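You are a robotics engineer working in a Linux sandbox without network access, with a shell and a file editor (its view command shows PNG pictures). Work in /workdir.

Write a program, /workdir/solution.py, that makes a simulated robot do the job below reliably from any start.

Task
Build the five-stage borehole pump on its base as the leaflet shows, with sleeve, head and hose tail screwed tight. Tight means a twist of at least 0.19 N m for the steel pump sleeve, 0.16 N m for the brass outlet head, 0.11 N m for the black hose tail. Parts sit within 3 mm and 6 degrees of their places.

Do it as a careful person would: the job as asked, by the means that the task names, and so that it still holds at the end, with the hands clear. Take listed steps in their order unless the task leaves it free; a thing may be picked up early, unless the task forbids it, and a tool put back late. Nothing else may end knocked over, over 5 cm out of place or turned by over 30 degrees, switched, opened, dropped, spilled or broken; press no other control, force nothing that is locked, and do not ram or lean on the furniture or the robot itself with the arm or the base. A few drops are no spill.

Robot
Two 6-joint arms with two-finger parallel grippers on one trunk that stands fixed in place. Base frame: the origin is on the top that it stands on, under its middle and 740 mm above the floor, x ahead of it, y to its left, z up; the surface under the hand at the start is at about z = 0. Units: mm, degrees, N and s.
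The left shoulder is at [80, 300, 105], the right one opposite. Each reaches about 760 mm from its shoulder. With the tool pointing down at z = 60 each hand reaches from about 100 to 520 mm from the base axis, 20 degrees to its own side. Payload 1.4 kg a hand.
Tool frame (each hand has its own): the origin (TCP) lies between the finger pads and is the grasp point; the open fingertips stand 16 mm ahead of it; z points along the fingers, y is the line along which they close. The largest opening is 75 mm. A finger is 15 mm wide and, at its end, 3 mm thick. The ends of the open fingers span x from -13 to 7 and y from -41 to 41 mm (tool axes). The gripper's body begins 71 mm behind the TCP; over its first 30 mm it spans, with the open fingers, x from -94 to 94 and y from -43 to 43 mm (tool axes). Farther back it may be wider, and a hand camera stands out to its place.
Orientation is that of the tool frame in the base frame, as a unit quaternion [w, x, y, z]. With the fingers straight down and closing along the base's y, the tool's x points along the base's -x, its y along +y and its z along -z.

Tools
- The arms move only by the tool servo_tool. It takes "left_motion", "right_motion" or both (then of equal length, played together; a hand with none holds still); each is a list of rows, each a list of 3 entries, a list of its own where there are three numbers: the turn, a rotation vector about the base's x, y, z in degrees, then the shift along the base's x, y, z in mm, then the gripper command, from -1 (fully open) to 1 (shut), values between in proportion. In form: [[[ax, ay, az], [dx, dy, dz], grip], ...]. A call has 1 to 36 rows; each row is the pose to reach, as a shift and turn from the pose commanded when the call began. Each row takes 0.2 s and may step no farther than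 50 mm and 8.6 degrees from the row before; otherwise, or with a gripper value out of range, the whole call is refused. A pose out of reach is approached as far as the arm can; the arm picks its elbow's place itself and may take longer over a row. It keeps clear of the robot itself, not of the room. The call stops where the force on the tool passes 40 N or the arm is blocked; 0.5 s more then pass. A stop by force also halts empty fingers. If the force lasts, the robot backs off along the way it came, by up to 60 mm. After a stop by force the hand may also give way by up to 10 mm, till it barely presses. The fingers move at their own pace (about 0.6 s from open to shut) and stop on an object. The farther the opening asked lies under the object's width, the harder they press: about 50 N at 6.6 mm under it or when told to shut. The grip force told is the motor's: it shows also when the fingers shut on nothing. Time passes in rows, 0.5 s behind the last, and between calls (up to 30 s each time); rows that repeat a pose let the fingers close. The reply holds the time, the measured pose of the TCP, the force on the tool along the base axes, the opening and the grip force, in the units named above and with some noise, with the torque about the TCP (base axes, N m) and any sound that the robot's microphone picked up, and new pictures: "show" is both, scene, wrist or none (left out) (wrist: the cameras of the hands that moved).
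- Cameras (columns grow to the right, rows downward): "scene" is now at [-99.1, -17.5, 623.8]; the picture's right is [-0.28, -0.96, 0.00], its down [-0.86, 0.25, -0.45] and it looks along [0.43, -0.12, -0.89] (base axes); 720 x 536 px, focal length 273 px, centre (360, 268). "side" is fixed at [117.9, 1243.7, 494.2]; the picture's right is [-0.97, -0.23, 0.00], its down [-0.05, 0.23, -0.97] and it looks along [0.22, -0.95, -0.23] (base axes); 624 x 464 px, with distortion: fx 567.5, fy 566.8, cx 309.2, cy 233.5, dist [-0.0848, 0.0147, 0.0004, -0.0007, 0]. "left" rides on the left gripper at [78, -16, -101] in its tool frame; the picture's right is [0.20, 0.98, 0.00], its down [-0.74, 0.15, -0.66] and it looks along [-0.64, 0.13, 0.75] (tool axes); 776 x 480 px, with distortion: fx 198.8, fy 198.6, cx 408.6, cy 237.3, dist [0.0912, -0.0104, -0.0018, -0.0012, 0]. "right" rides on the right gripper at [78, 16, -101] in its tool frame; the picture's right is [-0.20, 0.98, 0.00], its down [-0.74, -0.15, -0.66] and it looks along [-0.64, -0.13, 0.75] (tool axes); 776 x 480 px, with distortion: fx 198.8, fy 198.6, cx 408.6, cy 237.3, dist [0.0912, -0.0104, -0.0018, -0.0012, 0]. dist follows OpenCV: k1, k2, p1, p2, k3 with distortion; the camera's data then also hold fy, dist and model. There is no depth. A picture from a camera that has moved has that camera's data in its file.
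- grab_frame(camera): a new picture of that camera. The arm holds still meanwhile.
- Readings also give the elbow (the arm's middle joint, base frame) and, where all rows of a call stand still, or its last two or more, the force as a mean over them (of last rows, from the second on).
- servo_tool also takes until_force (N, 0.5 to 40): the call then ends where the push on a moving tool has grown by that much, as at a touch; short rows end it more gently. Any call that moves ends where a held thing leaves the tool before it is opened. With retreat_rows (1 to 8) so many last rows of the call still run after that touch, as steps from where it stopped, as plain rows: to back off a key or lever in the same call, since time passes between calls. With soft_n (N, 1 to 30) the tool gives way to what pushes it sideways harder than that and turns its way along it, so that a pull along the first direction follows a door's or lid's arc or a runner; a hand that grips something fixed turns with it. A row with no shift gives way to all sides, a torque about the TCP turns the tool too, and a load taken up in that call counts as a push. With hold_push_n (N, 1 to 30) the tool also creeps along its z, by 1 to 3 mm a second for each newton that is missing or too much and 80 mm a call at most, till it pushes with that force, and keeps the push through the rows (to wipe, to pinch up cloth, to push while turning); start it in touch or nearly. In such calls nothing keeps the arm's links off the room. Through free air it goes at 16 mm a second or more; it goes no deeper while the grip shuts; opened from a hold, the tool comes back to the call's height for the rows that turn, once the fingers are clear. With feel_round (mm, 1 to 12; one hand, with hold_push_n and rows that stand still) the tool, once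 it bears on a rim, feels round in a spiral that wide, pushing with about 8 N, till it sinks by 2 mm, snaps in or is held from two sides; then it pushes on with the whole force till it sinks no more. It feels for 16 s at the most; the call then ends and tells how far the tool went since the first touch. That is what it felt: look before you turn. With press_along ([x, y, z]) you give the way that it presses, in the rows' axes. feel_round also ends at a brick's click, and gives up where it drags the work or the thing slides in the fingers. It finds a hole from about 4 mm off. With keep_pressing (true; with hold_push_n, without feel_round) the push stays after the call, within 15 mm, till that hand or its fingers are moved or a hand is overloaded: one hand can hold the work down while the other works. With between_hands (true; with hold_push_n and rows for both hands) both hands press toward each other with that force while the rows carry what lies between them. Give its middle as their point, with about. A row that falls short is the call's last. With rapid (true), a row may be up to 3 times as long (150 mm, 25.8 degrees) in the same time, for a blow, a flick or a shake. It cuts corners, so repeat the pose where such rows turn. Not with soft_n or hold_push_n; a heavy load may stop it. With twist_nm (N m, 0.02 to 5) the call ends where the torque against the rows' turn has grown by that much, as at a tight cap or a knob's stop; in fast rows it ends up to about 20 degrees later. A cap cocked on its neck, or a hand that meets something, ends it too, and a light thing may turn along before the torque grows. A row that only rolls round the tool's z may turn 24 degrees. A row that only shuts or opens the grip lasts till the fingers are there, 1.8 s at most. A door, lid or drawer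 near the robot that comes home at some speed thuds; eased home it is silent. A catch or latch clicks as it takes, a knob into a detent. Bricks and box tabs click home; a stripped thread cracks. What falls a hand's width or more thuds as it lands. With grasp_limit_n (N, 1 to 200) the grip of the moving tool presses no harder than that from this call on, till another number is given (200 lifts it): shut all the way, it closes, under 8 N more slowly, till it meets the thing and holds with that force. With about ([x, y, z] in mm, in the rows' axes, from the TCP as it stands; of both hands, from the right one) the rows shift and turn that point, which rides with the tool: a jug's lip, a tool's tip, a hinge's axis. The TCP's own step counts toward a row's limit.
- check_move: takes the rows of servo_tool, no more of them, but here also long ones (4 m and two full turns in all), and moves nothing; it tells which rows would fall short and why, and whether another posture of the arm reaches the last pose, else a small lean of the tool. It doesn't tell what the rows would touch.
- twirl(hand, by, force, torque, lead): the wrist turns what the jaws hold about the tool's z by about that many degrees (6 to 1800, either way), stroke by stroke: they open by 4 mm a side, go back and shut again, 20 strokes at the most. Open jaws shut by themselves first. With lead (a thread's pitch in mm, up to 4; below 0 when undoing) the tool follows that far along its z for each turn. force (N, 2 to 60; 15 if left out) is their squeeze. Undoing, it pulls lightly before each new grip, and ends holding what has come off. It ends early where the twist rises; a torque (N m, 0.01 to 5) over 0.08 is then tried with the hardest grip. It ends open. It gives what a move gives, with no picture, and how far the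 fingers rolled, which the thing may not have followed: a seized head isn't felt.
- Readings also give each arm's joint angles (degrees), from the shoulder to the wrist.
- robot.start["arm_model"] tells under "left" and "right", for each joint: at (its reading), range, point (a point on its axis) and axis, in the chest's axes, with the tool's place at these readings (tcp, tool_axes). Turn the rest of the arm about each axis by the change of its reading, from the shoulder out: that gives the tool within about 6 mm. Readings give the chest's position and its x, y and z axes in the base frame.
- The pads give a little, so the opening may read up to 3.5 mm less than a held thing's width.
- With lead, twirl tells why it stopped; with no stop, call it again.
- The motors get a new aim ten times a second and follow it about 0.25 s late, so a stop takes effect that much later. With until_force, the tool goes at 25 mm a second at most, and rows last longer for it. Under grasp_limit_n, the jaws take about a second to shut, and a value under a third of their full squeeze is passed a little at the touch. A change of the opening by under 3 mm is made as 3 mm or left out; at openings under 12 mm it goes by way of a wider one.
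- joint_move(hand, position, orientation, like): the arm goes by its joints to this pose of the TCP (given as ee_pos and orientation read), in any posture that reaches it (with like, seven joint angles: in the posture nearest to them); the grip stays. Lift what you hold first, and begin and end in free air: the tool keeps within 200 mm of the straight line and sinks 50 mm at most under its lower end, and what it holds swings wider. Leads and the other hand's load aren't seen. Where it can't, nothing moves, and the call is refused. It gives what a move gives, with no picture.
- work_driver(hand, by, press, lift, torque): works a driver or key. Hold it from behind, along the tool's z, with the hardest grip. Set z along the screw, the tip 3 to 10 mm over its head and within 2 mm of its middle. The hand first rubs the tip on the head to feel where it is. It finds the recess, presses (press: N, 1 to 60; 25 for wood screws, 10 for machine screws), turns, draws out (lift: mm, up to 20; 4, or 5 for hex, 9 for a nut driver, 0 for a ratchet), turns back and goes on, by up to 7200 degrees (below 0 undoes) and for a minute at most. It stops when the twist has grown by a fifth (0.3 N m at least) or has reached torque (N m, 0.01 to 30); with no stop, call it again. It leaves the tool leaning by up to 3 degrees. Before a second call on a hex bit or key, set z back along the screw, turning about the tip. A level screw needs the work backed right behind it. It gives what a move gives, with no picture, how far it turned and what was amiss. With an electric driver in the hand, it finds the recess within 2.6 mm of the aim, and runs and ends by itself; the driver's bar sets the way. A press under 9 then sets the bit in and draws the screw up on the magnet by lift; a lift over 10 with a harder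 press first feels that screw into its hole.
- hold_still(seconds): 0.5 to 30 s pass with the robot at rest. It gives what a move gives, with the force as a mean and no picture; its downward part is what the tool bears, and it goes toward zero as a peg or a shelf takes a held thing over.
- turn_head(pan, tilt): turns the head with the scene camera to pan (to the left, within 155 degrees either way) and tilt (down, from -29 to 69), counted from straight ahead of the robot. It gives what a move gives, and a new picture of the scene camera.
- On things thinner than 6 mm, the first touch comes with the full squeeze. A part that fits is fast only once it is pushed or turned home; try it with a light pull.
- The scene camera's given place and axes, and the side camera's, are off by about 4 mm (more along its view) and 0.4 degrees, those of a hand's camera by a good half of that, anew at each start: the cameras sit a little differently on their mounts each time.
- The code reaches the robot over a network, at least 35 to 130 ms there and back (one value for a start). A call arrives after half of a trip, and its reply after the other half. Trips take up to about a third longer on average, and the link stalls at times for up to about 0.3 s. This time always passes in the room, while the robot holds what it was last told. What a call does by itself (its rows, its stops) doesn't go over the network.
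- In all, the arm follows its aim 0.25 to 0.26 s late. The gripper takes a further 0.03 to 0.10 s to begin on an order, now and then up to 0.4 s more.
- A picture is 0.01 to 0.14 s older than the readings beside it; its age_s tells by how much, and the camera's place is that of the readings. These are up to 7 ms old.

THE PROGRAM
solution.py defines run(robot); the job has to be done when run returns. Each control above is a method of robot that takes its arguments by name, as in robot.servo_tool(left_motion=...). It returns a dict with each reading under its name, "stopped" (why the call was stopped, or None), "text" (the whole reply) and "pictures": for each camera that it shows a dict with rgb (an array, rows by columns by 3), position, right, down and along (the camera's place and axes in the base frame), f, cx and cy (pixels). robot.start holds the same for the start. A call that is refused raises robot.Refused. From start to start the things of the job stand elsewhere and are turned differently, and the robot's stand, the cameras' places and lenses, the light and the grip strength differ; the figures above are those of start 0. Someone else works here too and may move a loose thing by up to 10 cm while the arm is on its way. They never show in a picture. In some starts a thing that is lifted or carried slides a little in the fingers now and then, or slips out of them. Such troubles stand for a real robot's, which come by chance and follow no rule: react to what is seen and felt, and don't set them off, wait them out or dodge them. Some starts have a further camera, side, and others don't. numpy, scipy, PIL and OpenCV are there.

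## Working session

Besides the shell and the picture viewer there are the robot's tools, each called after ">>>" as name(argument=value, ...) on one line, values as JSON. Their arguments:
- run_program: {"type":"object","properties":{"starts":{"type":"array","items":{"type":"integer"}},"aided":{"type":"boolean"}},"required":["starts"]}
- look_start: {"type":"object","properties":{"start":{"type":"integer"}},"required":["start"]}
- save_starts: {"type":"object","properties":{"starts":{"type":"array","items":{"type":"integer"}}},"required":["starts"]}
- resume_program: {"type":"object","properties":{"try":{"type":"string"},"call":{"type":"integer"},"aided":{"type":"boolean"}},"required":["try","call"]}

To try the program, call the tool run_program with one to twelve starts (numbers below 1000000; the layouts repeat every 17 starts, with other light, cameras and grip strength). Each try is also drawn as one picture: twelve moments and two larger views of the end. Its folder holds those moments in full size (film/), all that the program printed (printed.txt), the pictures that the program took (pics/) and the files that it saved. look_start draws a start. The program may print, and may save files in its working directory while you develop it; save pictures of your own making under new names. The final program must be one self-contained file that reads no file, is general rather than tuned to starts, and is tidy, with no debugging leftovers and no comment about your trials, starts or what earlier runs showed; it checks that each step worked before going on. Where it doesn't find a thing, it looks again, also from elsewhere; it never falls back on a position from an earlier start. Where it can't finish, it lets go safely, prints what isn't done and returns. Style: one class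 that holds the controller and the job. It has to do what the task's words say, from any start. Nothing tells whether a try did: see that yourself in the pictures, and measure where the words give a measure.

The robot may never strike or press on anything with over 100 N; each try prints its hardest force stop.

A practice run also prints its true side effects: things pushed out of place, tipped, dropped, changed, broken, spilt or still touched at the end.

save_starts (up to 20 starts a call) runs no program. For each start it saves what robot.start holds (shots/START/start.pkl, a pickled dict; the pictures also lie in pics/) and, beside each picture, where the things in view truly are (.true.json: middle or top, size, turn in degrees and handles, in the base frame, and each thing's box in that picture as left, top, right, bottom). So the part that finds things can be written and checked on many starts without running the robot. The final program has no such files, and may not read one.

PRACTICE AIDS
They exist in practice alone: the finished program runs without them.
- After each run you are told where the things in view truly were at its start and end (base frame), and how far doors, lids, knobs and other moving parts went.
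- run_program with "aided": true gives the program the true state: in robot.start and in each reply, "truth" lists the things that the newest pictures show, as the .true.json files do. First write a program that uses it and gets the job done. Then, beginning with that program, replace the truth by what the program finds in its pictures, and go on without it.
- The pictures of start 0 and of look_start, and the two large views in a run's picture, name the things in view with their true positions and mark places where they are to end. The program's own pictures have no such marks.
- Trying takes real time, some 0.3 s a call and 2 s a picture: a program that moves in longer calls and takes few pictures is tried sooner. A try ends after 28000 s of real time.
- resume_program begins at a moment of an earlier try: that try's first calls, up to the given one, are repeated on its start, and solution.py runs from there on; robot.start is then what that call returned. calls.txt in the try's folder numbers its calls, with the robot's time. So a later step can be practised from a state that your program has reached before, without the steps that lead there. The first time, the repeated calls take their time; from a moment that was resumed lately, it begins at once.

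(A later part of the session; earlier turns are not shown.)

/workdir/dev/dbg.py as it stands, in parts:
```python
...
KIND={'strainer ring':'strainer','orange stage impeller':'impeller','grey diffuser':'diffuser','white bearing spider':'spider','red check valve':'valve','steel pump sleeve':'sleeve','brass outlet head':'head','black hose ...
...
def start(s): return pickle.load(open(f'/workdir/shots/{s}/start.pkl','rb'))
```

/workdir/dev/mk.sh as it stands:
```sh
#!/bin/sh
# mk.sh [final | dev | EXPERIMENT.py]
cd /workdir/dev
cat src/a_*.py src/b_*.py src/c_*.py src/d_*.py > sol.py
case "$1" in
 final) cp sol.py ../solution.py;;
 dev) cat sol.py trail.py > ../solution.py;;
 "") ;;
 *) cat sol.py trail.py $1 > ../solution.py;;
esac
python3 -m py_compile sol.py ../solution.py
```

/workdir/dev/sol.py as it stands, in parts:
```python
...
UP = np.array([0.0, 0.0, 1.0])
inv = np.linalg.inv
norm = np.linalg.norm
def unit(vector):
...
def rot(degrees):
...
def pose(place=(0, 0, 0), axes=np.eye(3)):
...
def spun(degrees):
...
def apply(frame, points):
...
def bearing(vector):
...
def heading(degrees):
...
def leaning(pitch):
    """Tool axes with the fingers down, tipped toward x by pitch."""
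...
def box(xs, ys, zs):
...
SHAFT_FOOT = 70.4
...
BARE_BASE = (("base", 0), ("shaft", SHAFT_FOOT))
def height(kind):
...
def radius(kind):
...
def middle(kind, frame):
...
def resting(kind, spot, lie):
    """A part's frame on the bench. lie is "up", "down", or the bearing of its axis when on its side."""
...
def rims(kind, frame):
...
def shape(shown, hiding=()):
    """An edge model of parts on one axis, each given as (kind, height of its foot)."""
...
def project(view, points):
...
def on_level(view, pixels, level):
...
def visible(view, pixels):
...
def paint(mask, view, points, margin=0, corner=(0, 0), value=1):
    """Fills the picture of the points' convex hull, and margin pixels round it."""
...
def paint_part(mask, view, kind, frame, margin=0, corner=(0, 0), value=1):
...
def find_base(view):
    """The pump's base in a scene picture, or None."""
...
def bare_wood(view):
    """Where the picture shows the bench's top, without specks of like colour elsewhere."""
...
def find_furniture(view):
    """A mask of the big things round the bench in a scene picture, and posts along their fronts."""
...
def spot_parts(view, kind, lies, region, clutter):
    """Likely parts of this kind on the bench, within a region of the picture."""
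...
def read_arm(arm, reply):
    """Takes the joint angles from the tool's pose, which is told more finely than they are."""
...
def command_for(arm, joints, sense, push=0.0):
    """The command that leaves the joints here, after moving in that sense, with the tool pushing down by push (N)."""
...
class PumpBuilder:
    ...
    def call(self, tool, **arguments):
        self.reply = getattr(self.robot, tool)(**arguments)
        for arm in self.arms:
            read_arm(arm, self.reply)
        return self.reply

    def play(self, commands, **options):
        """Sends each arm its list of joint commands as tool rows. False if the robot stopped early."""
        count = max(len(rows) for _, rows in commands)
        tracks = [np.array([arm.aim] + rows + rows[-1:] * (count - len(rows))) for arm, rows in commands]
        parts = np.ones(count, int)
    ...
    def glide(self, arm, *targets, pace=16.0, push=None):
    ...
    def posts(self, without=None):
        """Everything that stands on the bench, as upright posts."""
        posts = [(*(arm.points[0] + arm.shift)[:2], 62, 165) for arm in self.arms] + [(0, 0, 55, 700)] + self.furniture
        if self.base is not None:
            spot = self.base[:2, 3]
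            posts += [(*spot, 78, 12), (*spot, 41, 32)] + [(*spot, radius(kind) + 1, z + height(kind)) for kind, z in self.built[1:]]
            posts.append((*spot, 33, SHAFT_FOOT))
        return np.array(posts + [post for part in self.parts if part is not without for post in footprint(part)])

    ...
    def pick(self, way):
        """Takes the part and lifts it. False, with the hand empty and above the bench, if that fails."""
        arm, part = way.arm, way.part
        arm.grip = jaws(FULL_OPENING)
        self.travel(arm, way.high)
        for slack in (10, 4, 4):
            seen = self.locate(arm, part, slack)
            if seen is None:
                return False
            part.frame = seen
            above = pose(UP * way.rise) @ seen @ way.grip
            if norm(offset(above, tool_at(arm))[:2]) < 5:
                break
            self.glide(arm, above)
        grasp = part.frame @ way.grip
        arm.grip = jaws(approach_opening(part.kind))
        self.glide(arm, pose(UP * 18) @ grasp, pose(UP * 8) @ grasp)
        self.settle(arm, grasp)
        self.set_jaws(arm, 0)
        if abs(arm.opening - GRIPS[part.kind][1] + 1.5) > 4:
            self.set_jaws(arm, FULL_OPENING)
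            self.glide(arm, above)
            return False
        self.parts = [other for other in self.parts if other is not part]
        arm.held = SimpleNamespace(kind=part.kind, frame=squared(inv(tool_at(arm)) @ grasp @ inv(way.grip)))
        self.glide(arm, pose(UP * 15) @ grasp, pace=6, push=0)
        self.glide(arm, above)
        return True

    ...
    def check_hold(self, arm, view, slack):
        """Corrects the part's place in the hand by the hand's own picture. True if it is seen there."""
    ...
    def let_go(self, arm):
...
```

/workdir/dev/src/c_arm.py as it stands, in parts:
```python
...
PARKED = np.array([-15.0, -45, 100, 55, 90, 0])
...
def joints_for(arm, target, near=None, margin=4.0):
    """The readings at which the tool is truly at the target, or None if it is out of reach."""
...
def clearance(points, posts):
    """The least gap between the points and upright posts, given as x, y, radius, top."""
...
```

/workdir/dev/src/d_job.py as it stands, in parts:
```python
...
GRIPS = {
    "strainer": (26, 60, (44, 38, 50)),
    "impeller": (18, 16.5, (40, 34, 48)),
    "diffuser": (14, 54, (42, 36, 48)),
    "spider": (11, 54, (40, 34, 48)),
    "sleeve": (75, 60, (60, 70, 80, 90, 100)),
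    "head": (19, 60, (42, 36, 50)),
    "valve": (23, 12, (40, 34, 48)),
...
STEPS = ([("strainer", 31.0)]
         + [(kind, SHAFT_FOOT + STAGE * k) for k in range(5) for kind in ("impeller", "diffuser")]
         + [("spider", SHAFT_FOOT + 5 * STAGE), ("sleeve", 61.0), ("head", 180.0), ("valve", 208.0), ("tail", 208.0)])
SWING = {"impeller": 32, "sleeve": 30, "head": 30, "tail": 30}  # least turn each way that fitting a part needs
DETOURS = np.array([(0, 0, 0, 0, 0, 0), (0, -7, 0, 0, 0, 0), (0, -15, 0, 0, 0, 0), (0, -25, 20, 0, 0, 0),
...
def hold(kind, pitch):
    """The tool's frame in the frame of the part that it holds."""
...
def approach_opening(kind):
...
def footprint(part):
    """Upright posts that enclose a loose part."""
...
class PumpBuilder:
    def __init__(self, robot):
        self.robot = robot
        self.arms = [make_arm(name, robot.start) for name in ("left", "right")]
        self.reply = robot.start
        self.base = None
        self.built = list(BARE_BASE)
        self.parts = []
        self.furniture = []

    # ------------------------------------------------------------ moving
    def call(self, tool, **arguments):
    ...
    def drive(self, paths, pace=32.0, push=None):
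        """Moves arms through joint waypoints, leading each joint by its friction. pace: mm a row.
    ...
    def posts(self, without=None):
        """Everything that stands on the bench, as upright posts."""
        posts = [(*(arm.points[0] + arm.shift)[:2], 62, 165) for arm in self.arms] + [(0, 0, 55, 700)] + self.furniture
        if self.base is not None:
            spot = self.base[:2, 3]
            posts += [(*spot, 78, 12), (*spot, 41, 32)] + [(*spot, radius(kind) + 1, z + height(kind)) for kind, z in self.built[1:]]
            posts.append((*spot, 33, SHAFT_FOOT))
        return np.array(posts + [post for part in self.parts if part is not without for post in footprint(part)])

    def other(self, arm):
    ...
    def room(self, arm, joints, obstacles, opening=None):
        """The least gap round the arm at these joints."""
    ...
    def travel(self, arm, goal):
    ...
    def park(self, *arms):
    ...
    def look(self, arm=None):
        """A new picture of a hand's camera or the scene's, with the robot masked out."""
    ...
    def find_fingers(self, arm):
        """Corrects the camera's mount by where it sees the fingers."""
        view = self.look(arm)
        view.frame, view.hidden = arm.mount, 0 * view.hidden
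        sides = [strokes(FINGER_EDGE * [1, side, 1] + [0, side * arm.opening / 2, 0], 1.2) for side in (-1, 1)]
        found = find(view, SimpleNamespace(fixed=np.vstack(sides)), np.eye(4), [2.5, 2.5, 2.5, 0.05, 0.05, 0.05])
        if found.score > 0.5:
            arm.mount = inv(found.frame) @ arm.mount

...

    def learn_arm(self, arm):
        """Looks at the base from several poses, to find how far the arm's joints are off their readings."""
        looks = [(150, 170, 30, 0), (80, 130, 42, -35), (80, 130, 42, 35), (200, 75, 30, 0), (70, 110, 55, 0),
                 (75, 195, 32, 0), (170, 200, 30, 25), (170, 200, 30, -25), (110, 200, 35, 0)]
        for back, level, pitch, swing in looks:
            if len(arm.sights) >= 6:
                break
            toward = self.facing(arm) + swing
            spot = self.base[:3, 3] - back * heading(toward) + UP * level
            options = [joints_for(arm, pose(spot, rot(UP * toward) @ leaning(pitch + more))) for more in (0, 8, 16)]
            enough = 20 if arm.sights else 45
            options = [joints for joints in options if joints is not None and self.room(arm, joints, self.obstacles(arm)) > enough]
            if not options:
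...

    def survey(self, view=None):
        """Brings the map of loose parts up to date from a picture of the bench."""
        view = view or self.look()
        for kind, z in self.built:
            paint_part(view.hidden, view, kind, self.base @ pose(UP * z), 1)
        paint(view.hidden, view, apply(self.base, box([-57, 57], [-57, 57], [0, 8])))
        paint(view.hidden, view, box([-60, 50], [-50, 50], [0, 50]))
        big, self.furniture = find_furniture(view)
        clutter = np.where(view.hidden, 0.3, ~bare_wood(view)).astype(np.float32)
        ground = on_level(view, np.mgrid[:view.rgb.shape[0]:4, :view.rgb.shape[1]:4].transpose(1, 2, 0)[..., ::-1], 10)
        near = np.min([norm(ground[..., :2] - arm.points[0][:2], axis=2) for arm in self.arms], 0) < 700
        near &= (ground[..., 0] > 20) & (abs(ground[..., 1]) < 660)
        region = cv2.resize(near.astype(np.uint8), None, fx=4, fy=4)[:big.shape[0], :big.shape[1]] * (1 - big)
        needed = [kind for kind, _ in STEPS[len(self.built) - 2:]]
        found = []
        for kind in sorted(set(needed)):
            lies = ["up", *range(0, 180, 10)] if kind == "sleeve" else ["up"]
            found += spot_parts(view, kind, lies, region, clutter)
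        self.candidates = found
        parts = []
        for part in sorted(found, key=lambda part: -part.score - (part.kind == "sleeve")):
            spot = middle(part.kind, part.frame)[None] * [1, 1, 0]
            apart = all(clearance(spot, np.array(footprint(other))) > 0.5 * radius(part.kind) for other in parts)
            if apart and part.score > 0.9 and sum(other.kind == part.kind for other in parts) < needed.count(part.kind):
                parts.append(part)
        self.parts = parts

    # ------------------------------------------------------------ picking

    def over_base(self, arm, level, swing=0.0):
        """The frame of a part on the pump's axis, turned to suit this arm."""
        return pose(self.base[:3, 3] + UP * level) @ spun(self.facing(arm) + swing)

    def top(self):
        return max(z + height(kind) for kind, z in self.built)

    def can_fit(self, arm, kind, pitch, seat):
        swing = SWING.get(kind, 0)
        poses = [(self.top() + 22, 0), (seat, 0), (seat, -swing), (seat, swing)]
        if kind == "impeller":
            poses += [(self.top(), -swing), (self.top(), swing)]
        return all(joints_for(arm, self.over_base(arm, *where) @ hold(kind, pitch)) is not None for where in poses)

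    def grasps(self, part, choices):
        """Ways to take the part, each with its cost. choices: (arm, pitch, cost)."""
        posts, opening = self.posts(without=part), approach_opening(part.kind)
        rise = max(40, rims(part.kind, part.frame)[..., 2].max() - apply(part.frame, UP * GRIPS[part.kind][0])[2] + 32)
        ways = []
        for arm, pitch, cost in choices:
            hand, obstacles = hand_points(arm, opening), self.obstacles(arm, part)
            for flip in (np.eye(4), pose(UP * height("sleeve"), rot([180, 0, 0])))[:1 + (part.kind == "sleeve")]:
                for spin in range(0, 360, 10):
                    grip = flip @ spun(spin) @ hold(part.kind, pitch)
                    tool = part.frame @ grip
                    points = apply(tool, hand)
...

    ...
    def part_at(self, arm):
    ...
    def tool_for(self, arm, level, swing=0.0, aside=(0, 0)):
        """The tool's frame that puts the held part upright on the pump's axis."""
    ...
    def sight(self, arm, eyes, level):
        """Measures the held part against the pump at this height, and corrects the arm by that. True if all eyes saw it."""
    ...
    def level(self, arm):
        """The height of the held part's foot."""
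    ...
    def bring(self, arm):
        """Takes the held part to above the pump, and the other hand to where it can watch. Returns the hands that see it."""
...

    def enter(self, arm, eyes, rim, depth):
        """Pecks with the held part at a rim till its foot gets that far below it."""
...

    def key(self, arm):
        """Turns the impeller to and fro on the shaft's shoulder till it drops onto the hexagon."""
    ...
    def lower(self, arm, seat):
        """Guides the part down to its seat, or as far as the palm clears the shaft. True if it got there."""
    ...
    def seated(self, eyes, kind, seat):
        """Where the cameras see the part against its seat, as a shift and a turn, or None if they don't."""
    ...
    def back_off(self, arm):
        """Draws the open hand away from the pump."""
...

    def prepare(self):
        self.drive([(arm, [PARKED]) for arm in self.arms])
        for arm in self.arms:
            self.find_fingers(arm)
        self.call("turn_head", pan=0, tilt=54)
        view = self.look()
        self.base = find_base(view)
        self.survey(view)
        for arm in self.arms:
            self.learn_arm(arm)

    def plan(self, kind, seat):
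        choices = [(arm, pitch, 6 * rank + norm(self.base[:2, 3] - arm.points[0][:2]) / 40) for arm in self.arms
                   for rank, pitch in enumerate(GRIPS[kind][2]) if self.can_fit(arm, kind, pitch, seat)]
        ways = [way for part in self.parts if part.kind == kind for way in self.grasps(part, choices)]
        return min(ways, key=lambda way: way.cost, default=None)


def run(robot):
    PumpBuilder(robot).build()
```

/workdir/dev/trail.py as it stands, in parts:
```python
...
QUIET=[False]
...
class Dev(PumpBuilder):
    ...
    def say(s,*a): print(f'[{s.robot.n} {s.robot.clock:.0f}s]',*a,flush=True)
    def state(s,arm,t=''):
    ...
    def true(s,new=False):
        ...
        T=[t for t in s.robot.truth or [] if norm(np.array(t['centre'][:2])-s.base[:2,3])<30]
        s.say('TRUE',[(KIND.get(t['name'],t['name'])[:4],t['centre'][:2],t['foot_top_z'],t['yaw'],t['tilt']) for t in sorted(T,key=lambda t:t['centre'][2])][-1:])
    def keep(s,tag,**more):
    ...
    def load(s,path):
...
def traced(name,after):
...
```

```bash
cd /workdir/dev
python3 - <<'E'
p='src/d_job.py';t=open(p).read()
def rep(a,b):
    global t
    assert t.count(a)==1,(t.count(a),a)
    t=t.replace(a,b)
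rep('''"sleeve": (75, 60, (60, 70, 80, 90, 100)),''','''"sleeve": (80, 60, (60, 70, 80, 90, 100, 110)),''')
rep('''"head": (19, 60, (42, 36, 50)),''','''"head": (37, 33, (44, 38, 52)),''')
rep('''SWING = {"impeller": 32, "sleeve": 30, "head": 30, "tail": 30}''','''SWING = {"impeller": 32, "head": 30, "tail": 30}''')
rep('''        posts = [(*(arm.points[0] + arm.shift)[:2], 62, 165) for arm in self.arms] + [(0, 0, 55, 700)] + self.furniture
''','''        posts = [(0, 0, 55, 700)] + self.furniture
        for x, y, _ in (arm.points[0] + arm.shift for arm in self.arms):
            posts += [(x, y, 62, 165), (x, y - 70, 47, 70), (x, y + 70, 47, 70)]
''')
# looking poses
rep('''    def learn_arm(self, arm):''','''    def peer(self, arm, spot, back, level, pitch, swing, enough=25):
        """Takes the hand to where its camera sees the spot, if it can stand there with enough room."""
        toward, obstacles = bearing(spot - arm.points[0]) + swing, self.obstacles(arm)
        for more in (0, 8, 16):
            joints = joints_for(arm, pose(spot - back * heading(toward) + UP * level, rot(UP * toward) @ leaning(pitch + more)))
            if joints is not None and self.room(arm, joints, obstacles) > enough:
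                return self.travel(arm, joints)
        return False

    def learn_arm(self, arm):''')
a=t.index('        for back, level, pitch, swing in looks:');b=t.index('            view = self.look(arm)\n            for part in self.parts:')
t=t[:a]+'''        for look in looks:
            if len(arm.sights) >= 6 or not self.peer(arm, self.base[:3, 3], *look, enough=20 if arm.sights else 45):
                continue
'''+t[b:]
a=t.index('    def survey(self');b=t.index('    # ------------------------------------------------------------ picking')
t=t[:a]+'''    def survey(self, arm=None):
        """Brings the map of loose parts up to date from a new picture; what that doesn't show stays as it was."""
        view = self.look(arm)
        for kind, z in self.built:
            paint_part(view.hidden, view, kind, self.base @ pose(UP * z), 1)
        paint(view.hidden, view, apply(self.base, box([-57, 57], [-57, 57], [0, 8])))
        paint(view.hidden, view, box([-60, 50], [-50, 50], [0, 50]))
        ground = on_level(view, np.mgrid[:view.rgb.shape[0]:4, :view.rgb.shape[1]:4].transpose(1, 2, 0)[..., ::-1], 10)
        near = np.min([norm(ground[..., :2] - other.points[0][:2], axis=2) for other in self.arms], 0) < 720
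        near &= (ground[..., 0] > 20) & (abs(ground[..., 1]) < 680)
        near &= norm(ground - view.frame[:3, 3], axis=2) < 2 * view.frame[2, 3]
        region = cv2.resize(near.astype(np.uint8), None, fx=4, fy=4)[:view.rgb.shape[0], :view.rgb.shape[1]]
        if arm is None:
            big, self.furniture = find_furniture(view)
            region *= 1 - big
        clutter = np.where(view.hidden, 0.3, ~bare_wood(view)).astype(np.float32)
        needed = [kind for kind, _ in STEPS[len(self.built) - 2:]]
        found = []
        for kind in sorted(set(needed)):
            lies = ["up", *range(0, 180, 10)] if kind == "sleeve" else ["up"]
            found += spot_parts(view, kind, lies, region, clutter)
        view.hidden |= 1 - region
        found += [part for part in self.parts if visible(view, project(view, rims(part.kind, part.frame))).mean() < 0.85]
        self.parts = []
        for part in sorted(found, key=lambda part: -part.score - (part.kind == "sleeve")):
            spot = middle(part.kind, part.frame) * [1, 1, 0]
            apart = all(clearance(spot[None], np.array(footprint(other))) > 0.5 * radius(part.kind) for other in self.parts)
            mistaken = sum(kind == part.kind and norm(place - spot) < 20 for kind, place in self.misses) > 1
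            if apart and not mistaken and part.score > 0.9 and len(self.loose(part.kind)) < needed.count(part.kind):
                self.parts.append(part)

    def loose(self, kind):
        return [part for part in self.parts if part.kind == kind]

    def search(self, kind):
        """Looks for a part from the head and then, till one shows, from the hands."""
        self.park()
        self.survey()
        behind = self.base[:3, 3] + 150 * unit(self.base[:3, 3] + [100, 0, 0])
        spots = [place for name, place in self.misses[-1:] if name == kind] + [behind]
        for spot in spots + list(box([450, 250], [0, 250, -250, 480, -480], [0])):
            for arm in sorted(self.arms, key=lambda arm: norm(arm.points[0] - spot))[:1 + (spot is behind)]:
                if not self.loose(kind) and any(self.peer(arm, spot, 140, 200, 12, swing) for swing in (0, 30, -30, 55, -55)):
                    self.survey(arm)
                    self.park(arm)

'''+t[b:]
rep('''        self.furniture = []
''','''        self.misses = []
        self.furniture = []
''')
rep('''        poses = [(self.top() + 22, 0), (seat, 0), (seat, -swing), (seat, swing)]
''','''        low = seat + 45 * (kind == "sleeve")
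        poses = [(self.top() + 22, 0), (low, 0), (low, -swing), (low, swing)]
''')
a=t.index('    def prepare(self):');b=t.index('def run(robot):')
t=t[:a]+'''    def prepare(self):
        self.drive([(arm, [PARKED]) for arm in self.arms])
        for arm in self.arms:
            self.find_fingers(arm)
        self.call("turn_head", pan=0, tilt=54)
        self.base = find_base(self.look())
        self.survey()
        for arm in self.arms:
            self.learn_arm(arm)

    def fitters(self, kind, seat):
        """The arms and pitches with which this part can be fitted, each with a cost."""
        return [(arm, pitch, 6 * rank + norm(self.base[:2, 3] - arm.points[0][:2]) / 40) for arm in self.arms
                for rank, pitch in enumerate(GRIPS[kind][2]) if self.can_fit(arm, kind, pitch, seat)]

    def best_way(self, parts, choices):
        """The easiest grasp, with a liking for parts that the pump will be in the way of as it grows."""
        def cost(way):
            beyond = way.part.frame[:2, 3] - self.base[:2, 3]
            return way.cost - 40 * (beyond[0] > 20 and norm(beyond) < 210)

        return min((way for part in parts for way in self.grasps(part, choices)), key=cost, default=None)

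    def free_spot(self, way, choices):
        """A clear place on the bench where this grasp can set its part down, and one of the choices take it up again."""
        arm, kind, posts = way.arm, way.part.kind, self.posts(without=way.part)
        spots = box(range(180, 461, 20), range(-400, 401, 20), [0])
        gaps = np.array([clearance(spot[None], posts) - radius(kind) for spot in spots])
        reach = np.min([norm(spots - other.points[0], axis=1) for other, _, _ in choices], 0)
        costs = abs(reach - 330) / 6 - np.minimum(gaps, 90) + 1000 * (norm(spots - way.part.frame[:3, 3], axis=1) < 90)
        obstacles = self.obstacles(arm, way.part)
        for spot in spots[[k for k in np.argsort(costs) if gaps[k] > 25]]:
            for swing in (0, 30, -30):
                toward = bearing(spot - arm.points[0]) + swing
                frame = pose(spot) @ spun(toward)
                tool = frame @ hold(kind, way.pitch)
                low, high = joints_for(arm, tool, margin=8), joints_for(arm, pose(UP * 60) @ tool, margin=8)
                if low is not None and high is not None and self.room(arm, low, obstacles) > 12:
                    if self.grasps(SimpleNamespace(kind=kind, frame=frame, lie="up"), choices, way.part):
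                        return frame
                    break
        return None


'''+t[b:]
rep('''    def grasps(self, part, choices):''','''    def grasps(self, part, choices, without=None):''')
rep('''posts, opening = self.posts(without=part), approach_opening(part.kind)''','''posts, opening = self.posts(without or part), approach_opening(part.kind)''')
rep('''self.obstacles(arm, part)
            for flip''','''self.obstacles(arm, without or part)
            for flip''')
open(p,'w').write(t)
E
./mk.sh; cat ../shots/10/pics/000_scene.true.json | head -c 900; cat t21.py | head -40
```

```text
{"time_s": 0.0, "things": [{"name": "strainer ring", "centre": [432.0, 223.0, 15.0], "size": [60.0, 60.0, 30.0], "yaw": 180.0, "tilt": 0, "foot_top_z": [0.0, 30.0], "box": [283, 232, 308, 256]}, {"name": "orange stage impeller", "centre": [194.0, -96.0, 9.0], "size": [41.0, 42.0, 19.0], "yaw": -2.0, "tilt": 0, "foot_top_z": [0.0, 19.0], "box": [409, 332, 429, 352]}, {"name": "grey diffuser", "centre": [375.0, -97.0, 10.0], "size": [54.0, 54.0, 19.0], "yaw": 55.0, "tilt": 0, "foot_top_z": [0.0, 19.0], "box": [407, 262, 430, 283]}, {"name": "orange stage impeller", "centre": [345.0, 168.0, 9.0], "size": [41.0, 42.0, 19.0], "yaw": 151.0, "tilt": 0, "foot_top_z": [0.0, 19.0], "box": [302, 267, 320, 283]}, {"name": "grey diffuser", "centre": [502.0, -70.0, 10.0], "size": [54.0, 54.0, 19.0], "yaw": -82.0, "tilt": 0, "foot_top_z": [0.0, 19.0], "box": [397, 225, 418, 244]}, {"name": "orange stagimport pickle,time,numpy as np,cv2
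from sol import *
from mont import mont
from dbg import KIND
np.set_printoptions(precision=1,suppress=True,linewidth=200)
ims=[]
for s in(0,4,10,15):
    L=pickle.load(open(f'/workdir/runs/005_start{s}/log.pkl','rb'));o=L[3][2]
    R=SimpleNamespace(start=L[0][2],grab_frame=lambda camera:o)
    b=PumpBuilder(R)
    for a in b.arms: read_arm(a,o)
    t=time.time();v=b.look();b.base=find_base(v);b.survey(v);print(s,round(time.time()-t,1),len(b.parts))
    T=[(KIND[t['name']],np.array(t['centre'])) for t in o['truth']]
    for k in GRIPS:
        print('  ',k,' '.join(f"{p.score:.2f}{'' if min([norm((middle(k,p.frame)-c)[:2]) for kk,c in T if kk==k])<25 else 'x'}{'*' if any(p is q for q in b.parts) else ''}" for p in sorted(b.candidates,key=lambda p:-p.score) if p.kind==k and p.score>.6),end=';')
    print()
    im=v.rgb[...,::-1].astype(np.uint8).copy();im[bare_wood(v),1]=200;im[find_furniture(v)[0]>0,0]=255
    for p in [p for p in b.candidates if p.score>.95]:
        for u in project(v,apply(p.frame,edges(lone(p.kind),v,p.frame)[:,:3])): im[int(u[1]+.5),int(u[0]+.5)]=(255,0,255)
    for f in b.furniture: cv2.circle(im,tuple(project(v,[f[0]-25,f[1],0]).astype(int)),1,(0,0,255),-1)
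    ims.append(im[40:440])
mont(ims,2,'/workdir/pics/a.png')
```

```bash
cd /workdir/dev; cat > t28.py <<'E'
import pickle,json,sys,glob,time
from sol import *
from dbg import KIND
np.set_printoptions(precision=0,suppress=True,linewidth=200)
BY={4:-121,16:-121,6:-70,10:80,15:-221}
def layout(n,seed=0):
    st=pickle.load(open(f'../shots/{n}/start.pkl','rb'));s=PumpBuilder(SimpleNamespace(start=st))
    T={}
    for f in glob.glob(f'../shots/{n}/pics/*.true.json'):
        for t in json.load(open(f))['things']: T[tuple(t['centre'])]=t
    s.base=pose((372,BY.get(n,-20),0));rng=np.random.default_rng(seed+n)
    for t in T.values():
        k=KIND.get(t['name'])
        if k:
            lie=t['yaw']%180 if k=='sleeve' and t['centre'][2]<40 else 'up'
            s.parts.append(SimpleNamespace(kind=k,lie=lie,frame=resting(k,t['centre'],lie),score=2))
    for a in s.arms: a.joints=PARKED.copy();a.offsets=rng.normal(size=6)*[.7,.7,.7,3,3,3]
    return s
if __name__=='__main__':
  if sys.argv[1]=='c':
    for n in(0,2,10):
        d,_=pickle.load(open(f'../runs/015_start{n}/state_prep.pkl','rb'));print([p.lie for p in d['parts'] if p.kind=='sleeve'],[p.lie for p in layout(n).parts if p.kind=='sleeve'])
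    sys.exit()
  for n in map(int,sys.argv[1:]):
    s=layout(n);out=[];t=time.time()
    for kind,seat in STEPS:
        ch=s.fitters(kind,seat);w=s.best_way(s.loose(kind),ch)
        if w: out.append(f'{kind[:3]}:{w.arm.name[0]}{w.pitch}/{w.cost:.0f}')
        else:
            w=s.best_way(s.loose(kind),[(a,p,0) for a in s.arms for p in GRIPS[kind][2]])
            f=w and s.free_spot(w,ch)
            out.append(f"{kind[:3]}:RELAY {w.arm.name[0]}{w.pitch} {None if f is None else f[:2,3]}" if w else f'{kind[:3]}:NONE {[p.frame[:2,3] for p in s.loose(kind)]}')
        gone=w.part if w else (s.loose(kind) or [None])[0]
        s.parts=[p for p in s.parts if p is not gone];s.built.append((kind,seat))
    print(n,round(time.time()-t),*out,flush=True)
E
OMP_NUM_THREADS=1 python3 t28.py c
```

```text
[20] [17.0]
[30] [29.0]
[90] [94.0]
```

```bash
cd /workdir/dev; export OMP_NUM_THREADS=1; python3 t28.py 0 1 2 3 4 5 6 7 8 > /tmp/a.txt 2>&1 & python3 t28.py 15 9 10 11 12 13 14 16 > /tmp/b.txt 2>&1; wait; cat /tmp/a.txt /tmp/b.txt
```

```text
0 18 str:l44/26 imp:r34/31 dif:r42/19 imp:l40/19 dif:r42/20 imp:l40/19 dif:r42/21 imp:l40/20 dif:r42/28 imp:l40/21 dif:r42/29 spi:l40/24 sle:l70/39 hea:l44/25 val:r40/24 tai:l44/31
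1 18 str:l44/26 imp:l40/23 dif:l42/45 imp:l40/28 dif:r42/19 imp:r40/19 dif:l42/22 imp:l40/20 dif:r42/23 imp:l40/37 dif:l42/28 spi:l40/20 sle:l90/39 hea:r44/21 val:l40/22 tai:r44/20
2 16 str:l44/25 imp:l40/19 dif:r42/20 imp:l40/20 dif:l42/20 imp:l40/22 dif:r42/22 imp:r40/23 dif:r42/22 imp:r40/33 dif:r42/29 spi:l40/22 sle:l100/62 hea:r44/23 val:r40/54 tai:r44/22
3 17 str:l44/20 imp:l40/23 dif:r42/24 imp:r40/19 dif:r42/19 imp:l40/23 dif:r42/22 imp:r40/24 dif:l42/22 imp:l40/25 dif:r42/23 spi:l40/25 sle:l60/33 hea:r44/25 val:r40/18 tai:r44/23
4 12 str:l44/22 imp:l40/21 dif:r42/44 imp:r40/22 dif:r42/50 imp:l40/22 dif:r42/19 imp:l40/27 dif:r42/19 imp:l40/29 dif:r42/25 spi:r40/23 sle:r60/24 hea:r44/20 val:r40/29 tai:r44/21
5 15 str:l44/21 imp:l40/20 dif:r42/53 imp:l40/21 dif:r42/22 imp:r40/22 dif:r42/22 imp:l40/24 dif:r42/26 imp:r40/35 dif:l42/32 spi:l40/63 sle:l70/55 hea:l44/22 val:r40/22 tai:l44/24
6 15 str:l44/24 imp:l40/25 dif:r42/19 imp:r40/26 dif:r42/21 imp:l40/19 dif:r36/23 imp:l40/23 dif:l42/30 imp:l40/23 dif:l42/34 spi:r40/27 sle:l60/26 hea:r44/18 val:r40/18 tai:r44/20
7 15 str:l44/19 imp:l40/19 dif:r42/20 imp:l40/20 dif:l42/22 imp:l40/22 dif:r42/21 imp:r40/24 dif:r42/23 imp:l40/68 dif:l42/25 spi:r48/45 sle:r60/87 hea:r44/26 val:r40/20 tai:r44/20
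8 16 str:l44/32 imp:r40/18 dif:r42/18 imp:r40/19 dif:l42/19 imp:l40/19 dif:l42/21 imp:l40/22 dif:r42/21 imp:l40/25 dif:r42/26 spi:l40/22 sle:r60/57 hea:r44/41 val:r40/25 tai:r44/22
15 10 str:r44/23 imp:r40/48 dif:r42/22 imp:r40/20 dif:r42/22 imp:r40/23 dif:r42/23 imp:r40/30 dif:r42/26 imp:RELAY l48 [180.   0.] dif:r42/54 spi:r40/19 sle:r90/77 hea:r44/18 val:r40/18 tai:r44/31
9 19 str:l44/26 imp:l40/24 dif:r42/22 imp:r34/43 dif:r42/22 imp:l40/19 dif:r42/23 imp:l40/19 dif:r42/24 imp:l40/20 dif:r42/26 spi:l40/22 sle:r60/30 hea:l44/35 val:r40/20 tai:r44/22
10 15 str:l44/19 imp:l40/20 dif:l42/26 imp:l40/24 dif:l36/48 imp:r40/26 dif:r42/19 imp:l40/52 dif:l42/23 imp:l40/65 dif:NONE [array([468.,  46.])] spi:l40/20 sle:l60/56 hea:r44/27 val:r40/27 tai:r52/35
11 16 str:l44/24 imp:r40/19 dif:r42/19 imp:l40/21 dif:r42/21 imp:r40/23 dif:r42/22 imp:l40/25 dif:r42/26 imp:l40/33 dif:l42/62 spi:l40/20 sle:l60/35 hea:r44/18 val:l40/22 tai:r44/23
12 15 str:l44/23 imp:l40/21 dif:r42/36 imp:r40/22 dif:r42/19 imp:l40/25 dif:l42/21 imp:l40/29 dif:r42/22 imp:r48/41 dif:l42/25 spi:l40/22 sle:l60/19 hea:r44/20 val:r40/23 tai:r44/24
13 14 str:l44/24 imp:l40/19 dif:r42/25 imp:r40/19 dif:r42/19 imp:l40/19 dif:r42/22 imp:r40/39 dif:r42/23 imp:l40/40 dif:l42/65 spi:l40/22 sle:l60/28 hea:r44/20 val:r40/66 tai:r44/19
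14 15 str:l44/22 imp:l40/19 dif:r42/47 imp:l40/20 dif:r42/19 imp:l40/23 dif:r42/20 imp:r40/25 dif:l42/21 imp:l40/37 dif:r42/27 spi:l40/25 sle:r70/34 hea:r44/19 val:l40/54 tai:r44/25
16 13 str:l44/37 imp:r40/26 dif:l42/44 imp:r40/16 dif:r42/17 imp:r40/19 dif:r42/18 imp:r40/22 dif:l42/26 imp:r40/32 dif:r36/29 spi:l40/28 sle:l100/60 hea:r44/18 val:NONE [array([ 445., -123.])] tai:r44/21
```

```bash
cd /workdir/dev; cat > t29.py <<'E'
from t28 import *
for n in map(int,sys.argv[1:]):
    s=layout(n);allp=s.parts
    for p in allp:
        d=middle(p.kind,p.frame)-s.base[:3,3]
        if norm(d[:2])>190: continue
        s.parts=[p];row=[]
        k=[i for i,(kk,_) in enumerate(STEPS) if kk==p.kind][-1]
        for built,ch in((STEPS[:k],None),(STEPS[:k],1),([],1)):
            s.built=list(BARE_BASE)+built
            c=s.fitters(*STEPS[k]) if ch is None else [(a,q,10) for a in s.arms for q in (GRIPS[p.kind][2] if p.kind=='sleeve' else (45,35,25,15,5,-10))]
            w=min(s.grasps(p,c),key=lambda w:w.cost,default=None)
            row.append(w and f'{w.arm.name[0]}{w.pitch}/{w.cost:.0f}')
            if ch is None and w and w.cost<45: break
        if len(row)>1: print(n,p.kind,d[:2],row,flush=True)
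E
export OMP_NUM_THREADS=1; python3 t29.py 0 1 2 3 4 5 6 7 8 > /tmp/a.txt 2>&1 & python3 t29.py 15 9 10 11 12 13 14 16 > /tmp/b.txt 2>&1; wait; cat /tmp/a.txt /tmp/b.txt
```

```text
1 diffuser [107. -31.] ['l36/69', 'r25/33', 'r25/33']
2 valve [-27. -79.] ['r40/54', 'r35/50', 'r35/50']
2 sleeve [ 84. 112.] ['l100/62', 'l100/37', 'l110/32']
4 diffuser [101.  28.] [None, 'r25/33', 'r5/28']
5 diffuser [ 21. -88.] ['r42/53', 'r35/50', 'r15/44']
5 spider [ 7. 93.] ['l40/45', 'l35/43', 'l25/39']
5 sleeve [91. 39.] ['l60/50', 'l70/48', 'l70/48']
7 impeller [-7. 80.] ['l40/68', 'l35/65', 'l35/65']
7 sleeve [93. 39.] ['r60/87', 'l110/67', 'l110/52']
8 sleeve [46. 95.] ['r60/57', 'l100/33', 'l100/33']
15 impeller [ 86. -61.] ['r40/56', 'r-10/26', 'r5/25']
15 sleeve [ 84. 123.] ['r90/77', 'r100/27', 'r110/25']
9 impeller [105. -28.] ['r40/48', 'r15/29', 'r15/24']
10 impeller [-27.  88.] ['l40/52', 'l25/50', 'l15/47']
10 impeller [-81.  -9.] ['l40/65', 'l35/65', 'l35/65']
10 diffuser [ 96. -34.] [None, 'l25/51', 'l15/33']
10 diffuser [103.  50.] ['l36/66', 'l5/29', 'l15/26']
13 valve [  2. -80.] ['r40/66', 'r5/62', 'r5/58']
14 diffuser [ 31. -86.] ['r42/47', 'r35/44', 'r25/40']
14 valve [64. 73.] ['l40/54', 'l45/52', 'r25/36']
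16 valve [73. -2.] [None, 'r5/60', 'r5/58']
```

```bash
cd /workdir/dev; python3 - <<'E'
p='src/d_job.py';t=open(p).read()
def rep(a,b):
    global t
    assert t.count(a)==1,(t.count(a),a)
    t=t.replace(a,b)
rep('''            posts += [(*spot, 78, 12), (*spot, 41, 32)] + [(*spot, radius(kind) + 1, z + height(kind)) for kind, z in self.built[1:]]
            posts.append((*spot, 33, SHAFT_FOOT))
''','''            posts += [(x, y, 19, 12) for x, y, _ in apply(self.base, box(*[[-44, -15, 15, 44]] * 2, [0]))]
            posts += [(*spot, 41, 32), (*spot, 33, SHAFT_FOOT)]
            posts += [(*spot, radius(kind) + 1, z + height(kind)) for kind, z in self.built[1:]]
''')
rep('''            read_arm(arm, self.reply)
        return self.reply
''','''            read_arm(arm, self.reply)
        for arm in self.arms:
            if arm.held and arm.opening < GRIPS[arm.held.kind][1] - 7:
                arm.held, arm.aim = None, command_for(arm, arm.joints, 0)
                raise RuntimeError("it slipped out of the fingers")
        return self.reply
''')
a=t.index('    def free_spot(self');b=t.index('def run(robot):')
t=t[:a]+'''    def movers(self, kind):
        """The arms and pitches with which this part can at least be moved on the bench."""
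        pitches = GRIPS[kind][2] if kind == "sleeve" else (45, 35, 25, 15, 5)
        return [(arm, pitch, 35) for arm in self.arms for pitch in pitches]

    def free_spot(self, arm, choices):
        """A clear place for the held part, from where one of the choices can take it up again."""
        kind, posts, obstacles = arm.held.kind, self.posts(), self.obstacles(arm)
        spots = box(range(180, 461, 20), range(-400, 401, 20), [0])
        gaps = np.array([clearance(spot[None], posts) - radius(kind) for spot in spots])
        reach = np.min([norm(spots - other.points[0], axis=1) for other, _, _ in choices], 0)
        order = np.argsort(abs(reach - 330) / 6 - np.minimum(gaps, 90))
        for spot in spots[order[gaps[order] > 25]]:
            toward = bearing(spot - arm.points[0])
            for lie, swing in [(lie, swing) for lie in ["up", 180][:1 + (kind == "sleeve")] for swing in (0, 30, -30)]:
                lie = lie if lie == "up" else toward + swing
                frame = resting(kind, spot, lie) @ spun(toward + swing if lie == "up" else 0)
                low, high = (joints_for(arm, pose(UP * rise) @ frame @ inv(arm.held.frame), margin=8) for rise in (0, 50))
                if low is not None and high is not None and self.room(arm, low, obstacles) > 12:
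                    part = SimpleNamespace(kind=kind, frame=frame, lie=lie, score=2.0)
                    if any(way.cost < 50 for way in self.grasps(part, choices)):
                        return part, high
        raise RuntimeError("there is no room to set it down")

    def set_down(self, arm, choices):
        """Stands the held part on a clear place of the bench."""
        part, high = self.free_spot(arm, choices)
        self.travel(arm, high)
        self.check_hold(arm, self.look(arm), 2.5)
        tool = part.frame @ inv(arm.held.frame)
        self.glide(arm, pose(UP * 12) @ tool)
        self.glide(arm, pose(UP * -5) @ tool, pace=4, push=0)
        self.let_go(arm)
        self.glide(arm, pose(UP * 50) @ tool)
        self.parts.append(part)

    def fetch(self, kind, seat):
        """Gets a part into a hand that can fit it, by way of a better place on the bench if need be."""
        fitters = self.fitters(kind, seat)
        for _ in range(8):
            self.search(kind)
            wanted = self.loose(kind)
            if not wanted:
                raise RuntimeError("it is nowhere to be seen")
            way = direct = self.best_way(wanted, fitters)
            if direct is None or direct.cost > 50:
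                ways = [way for way in (direct, self.best_way(wanted, self.movers(kind))) if way]
                way = min(ways, key=lambda way: way.cost, default=None)
            for part in sorted(self.parts, key=lambda part: norm(part.frame[:3, 3] - wanted[0].frame[:3, 3]))[1:3]:
                way = way or self.best_way([part], self.movers(part.kind))
            if way is None:
                raise RuntimeError("no hand can get at it")
            if not self.pick(way):
                self.parts = [part for part in self.parts if part is not way.part]
            elif way is direct:
                return way.arm
            else:
                self.set_down(way.arm, fitters if way.part.kind == kind else self.movers(way.part.kind))
        raise RuntimeError("it can't be picked up")


'''+t[b:]
rep('''    def grasps(self, part, choices, without=None):''','''    def grasps(self, part, choices):''')
rep('''self.posts(without or part)''','''self.posts(without=part)''')
rep('''self.obstacles(arm, without or part)''','''self.obstacles(arm, part)''')
rep('''            if seen is None:
                return False
''','''            if seen is None:
                self.misses.append((part.kind, middle(part.kind, part.frame) * [1, 1, 0]))
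                return False
''')
open(p,'w').write(t)
E
python3 - <<'E'
from sol import *
np.set_printoptions(precision=2,suppress=True)
for lie in (0,):
  for sp in (0,180):
    print((resting('sleeve',(0,0),lie)@spun(sp)@hold('sleeve',100)))
E
cat >> trail.py <<'E'
def _pick(s,way):
    s.say('== pick',way.part.kind,way.arm.name,way.pitch,round(way.cost),middle(way.part.kind,way.part.frame)[:2].round(),way.part.lie,round(way.part.score,2))
    r=PumpBuilder.pick(s,way)
    if not r: s.say('PICK FAILED',way.arm.opening)
    return r
Dev.pick=_pick
traced('set_down',lambda s,r,arm,*a: s.say('SET DOWN',s.parts[-1].frame[:2,3],s.parts[-1].lie))
traced('survey',lambda s,r,arm=None: arm and s.say('HAND SURVEY',arm.name,len(s.parts)))
E
```

```text
[[-0.98  0.    0.17 16.1 ]
 [ 0.    1.    0.    0.  ]
 [-0.17  0.   -0.98 38.05]
 [ 0.    0.    0.    1.  ]]
[[-0.98 -0.    0.17 16.1 ]
 [ 0.   -1.    0.   -0.  ]
 [ 0.17  0.    0.98 21.95]
 [ 0.    0.    0.    1.  ]]
```

```bash
cd /workdir/dev; python3 - <<'E'
p='src/d_job.py';t=open(p).read()
def rep(a,b):
    global t
    assert t.count(a)==1,(t.count(a),a)
    t=t.replace(a,b)
a=t.index('    def enter(self');b=t.index('    def key(self')
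t=t[:a]+'''    def centre(self, arm, eyes, rim, aside=(0, 0)):
        """Holds the part just over a rim and lines it up by sight."""
        for _ in range(3):
            self.glide(arm, self.tool_for(arm, rim + 5, aside=aside), pace=5, push=0)
            self.sight(arm, eyes, rim)
            if norm((self.part_at(arm) - self.base)[:2, 3] - aside) < 1.3:
                break

    def enter(self, arm, eyes, rim, depth):
        """Pecks with the held part at a rim till its foot gets that far below it."""
        for attempt in range(12):
            aside = 0.3 * max(attempt - 2, 0) * heading(137 * attempt)[:2]
            self.centre(arm, eyes, rim, aside)
            self.glide(arm, self.tool_for(arm, rim - depth - 8, aside=aside), pace=3, push=0)
            if self.level(arm) < rim - depth:
                return True
        return False

'''+t[b:]
open(p,'w').write(t)
E
cat > x7.py <<'E'
def stack_part(s,kind,seat):
    a=s.fetch(kind,seat)
    eyes=s.bring(a);top=s.top();ok=True
    if kind=='strainer':
        s.glide(a,s.tool_for(a,SHAFT_FOOT+12),pace=10)
        ok=s.enter(a,eyes,SHAFT_FOOT,5)
    elif kind=='diffuser':
        if seat+20<top: s.lower(a,seat+22)
        s.centre(a,eyes,seat+8)
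    else: ok=s.enter(a,eyes,top,5)
    if kind=='impeller': ok=ok and s.key(a)
    ok=ok and s.lower(a,seat);s.state(a,f'{ok} seat {seat}')
    if not ok: s.true(1);s.keep('stop',arm=a.name);return False
    s.let_go(a);s.back_off(a);s.say('seated',s.seated(eyes,kind,seat))
    s.built.append((kind,seat));s.true(0);return True
def experiment(s):
    QUIET[0]=True;s.prepare();s.keep('prep');s.say([(len(a.sights),a.offsets.round(1)) for a in s.arms])
    for n,(kind,seat) in enumerate(STEPS[:12]):
        for _ in range(3):
            try:
                if not stack_part(s,kind,seat): return
                break
            except RuntimeError as e: s.say('TROUBLE',e)
        else: return
        s.keep(str(n))
    a=s.fetch('sleeve',61);s.verbose=1;s.state(a,'picked');s.keep('picked',arm=a.name)
    QUIET[0]=False
    eyes=s.bring(a);s.keep('over',arm=a.name)
    ok=s.enter(a,eyes,s.top(),5);s.state(a,str(ok));s.true(1)
    if not ok: return
    ok=s.lower(a,100);s.state(a,str(ok));s.true(1);s.keep('on',arm=a.name)
    ok=s.lower(a,60);s.state(a,str(ok));s.true(1)
    s.let_go(a);s.back_off(a);s.true(1);s.keep('down',arm=a.name)
E
python3 - <<'E'
t=open('trail.py').read()
t=t.replace("""for t in sorted(T,key=lambda t:t['centre'][2])][-1:])""","""for t in sorted(T,key=lambda t:t['foot_top_z'][1])][-1:])""")
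open('trail.py','w').write(t)
E
./mk.sh x7.py
```

```text
(no output)
```

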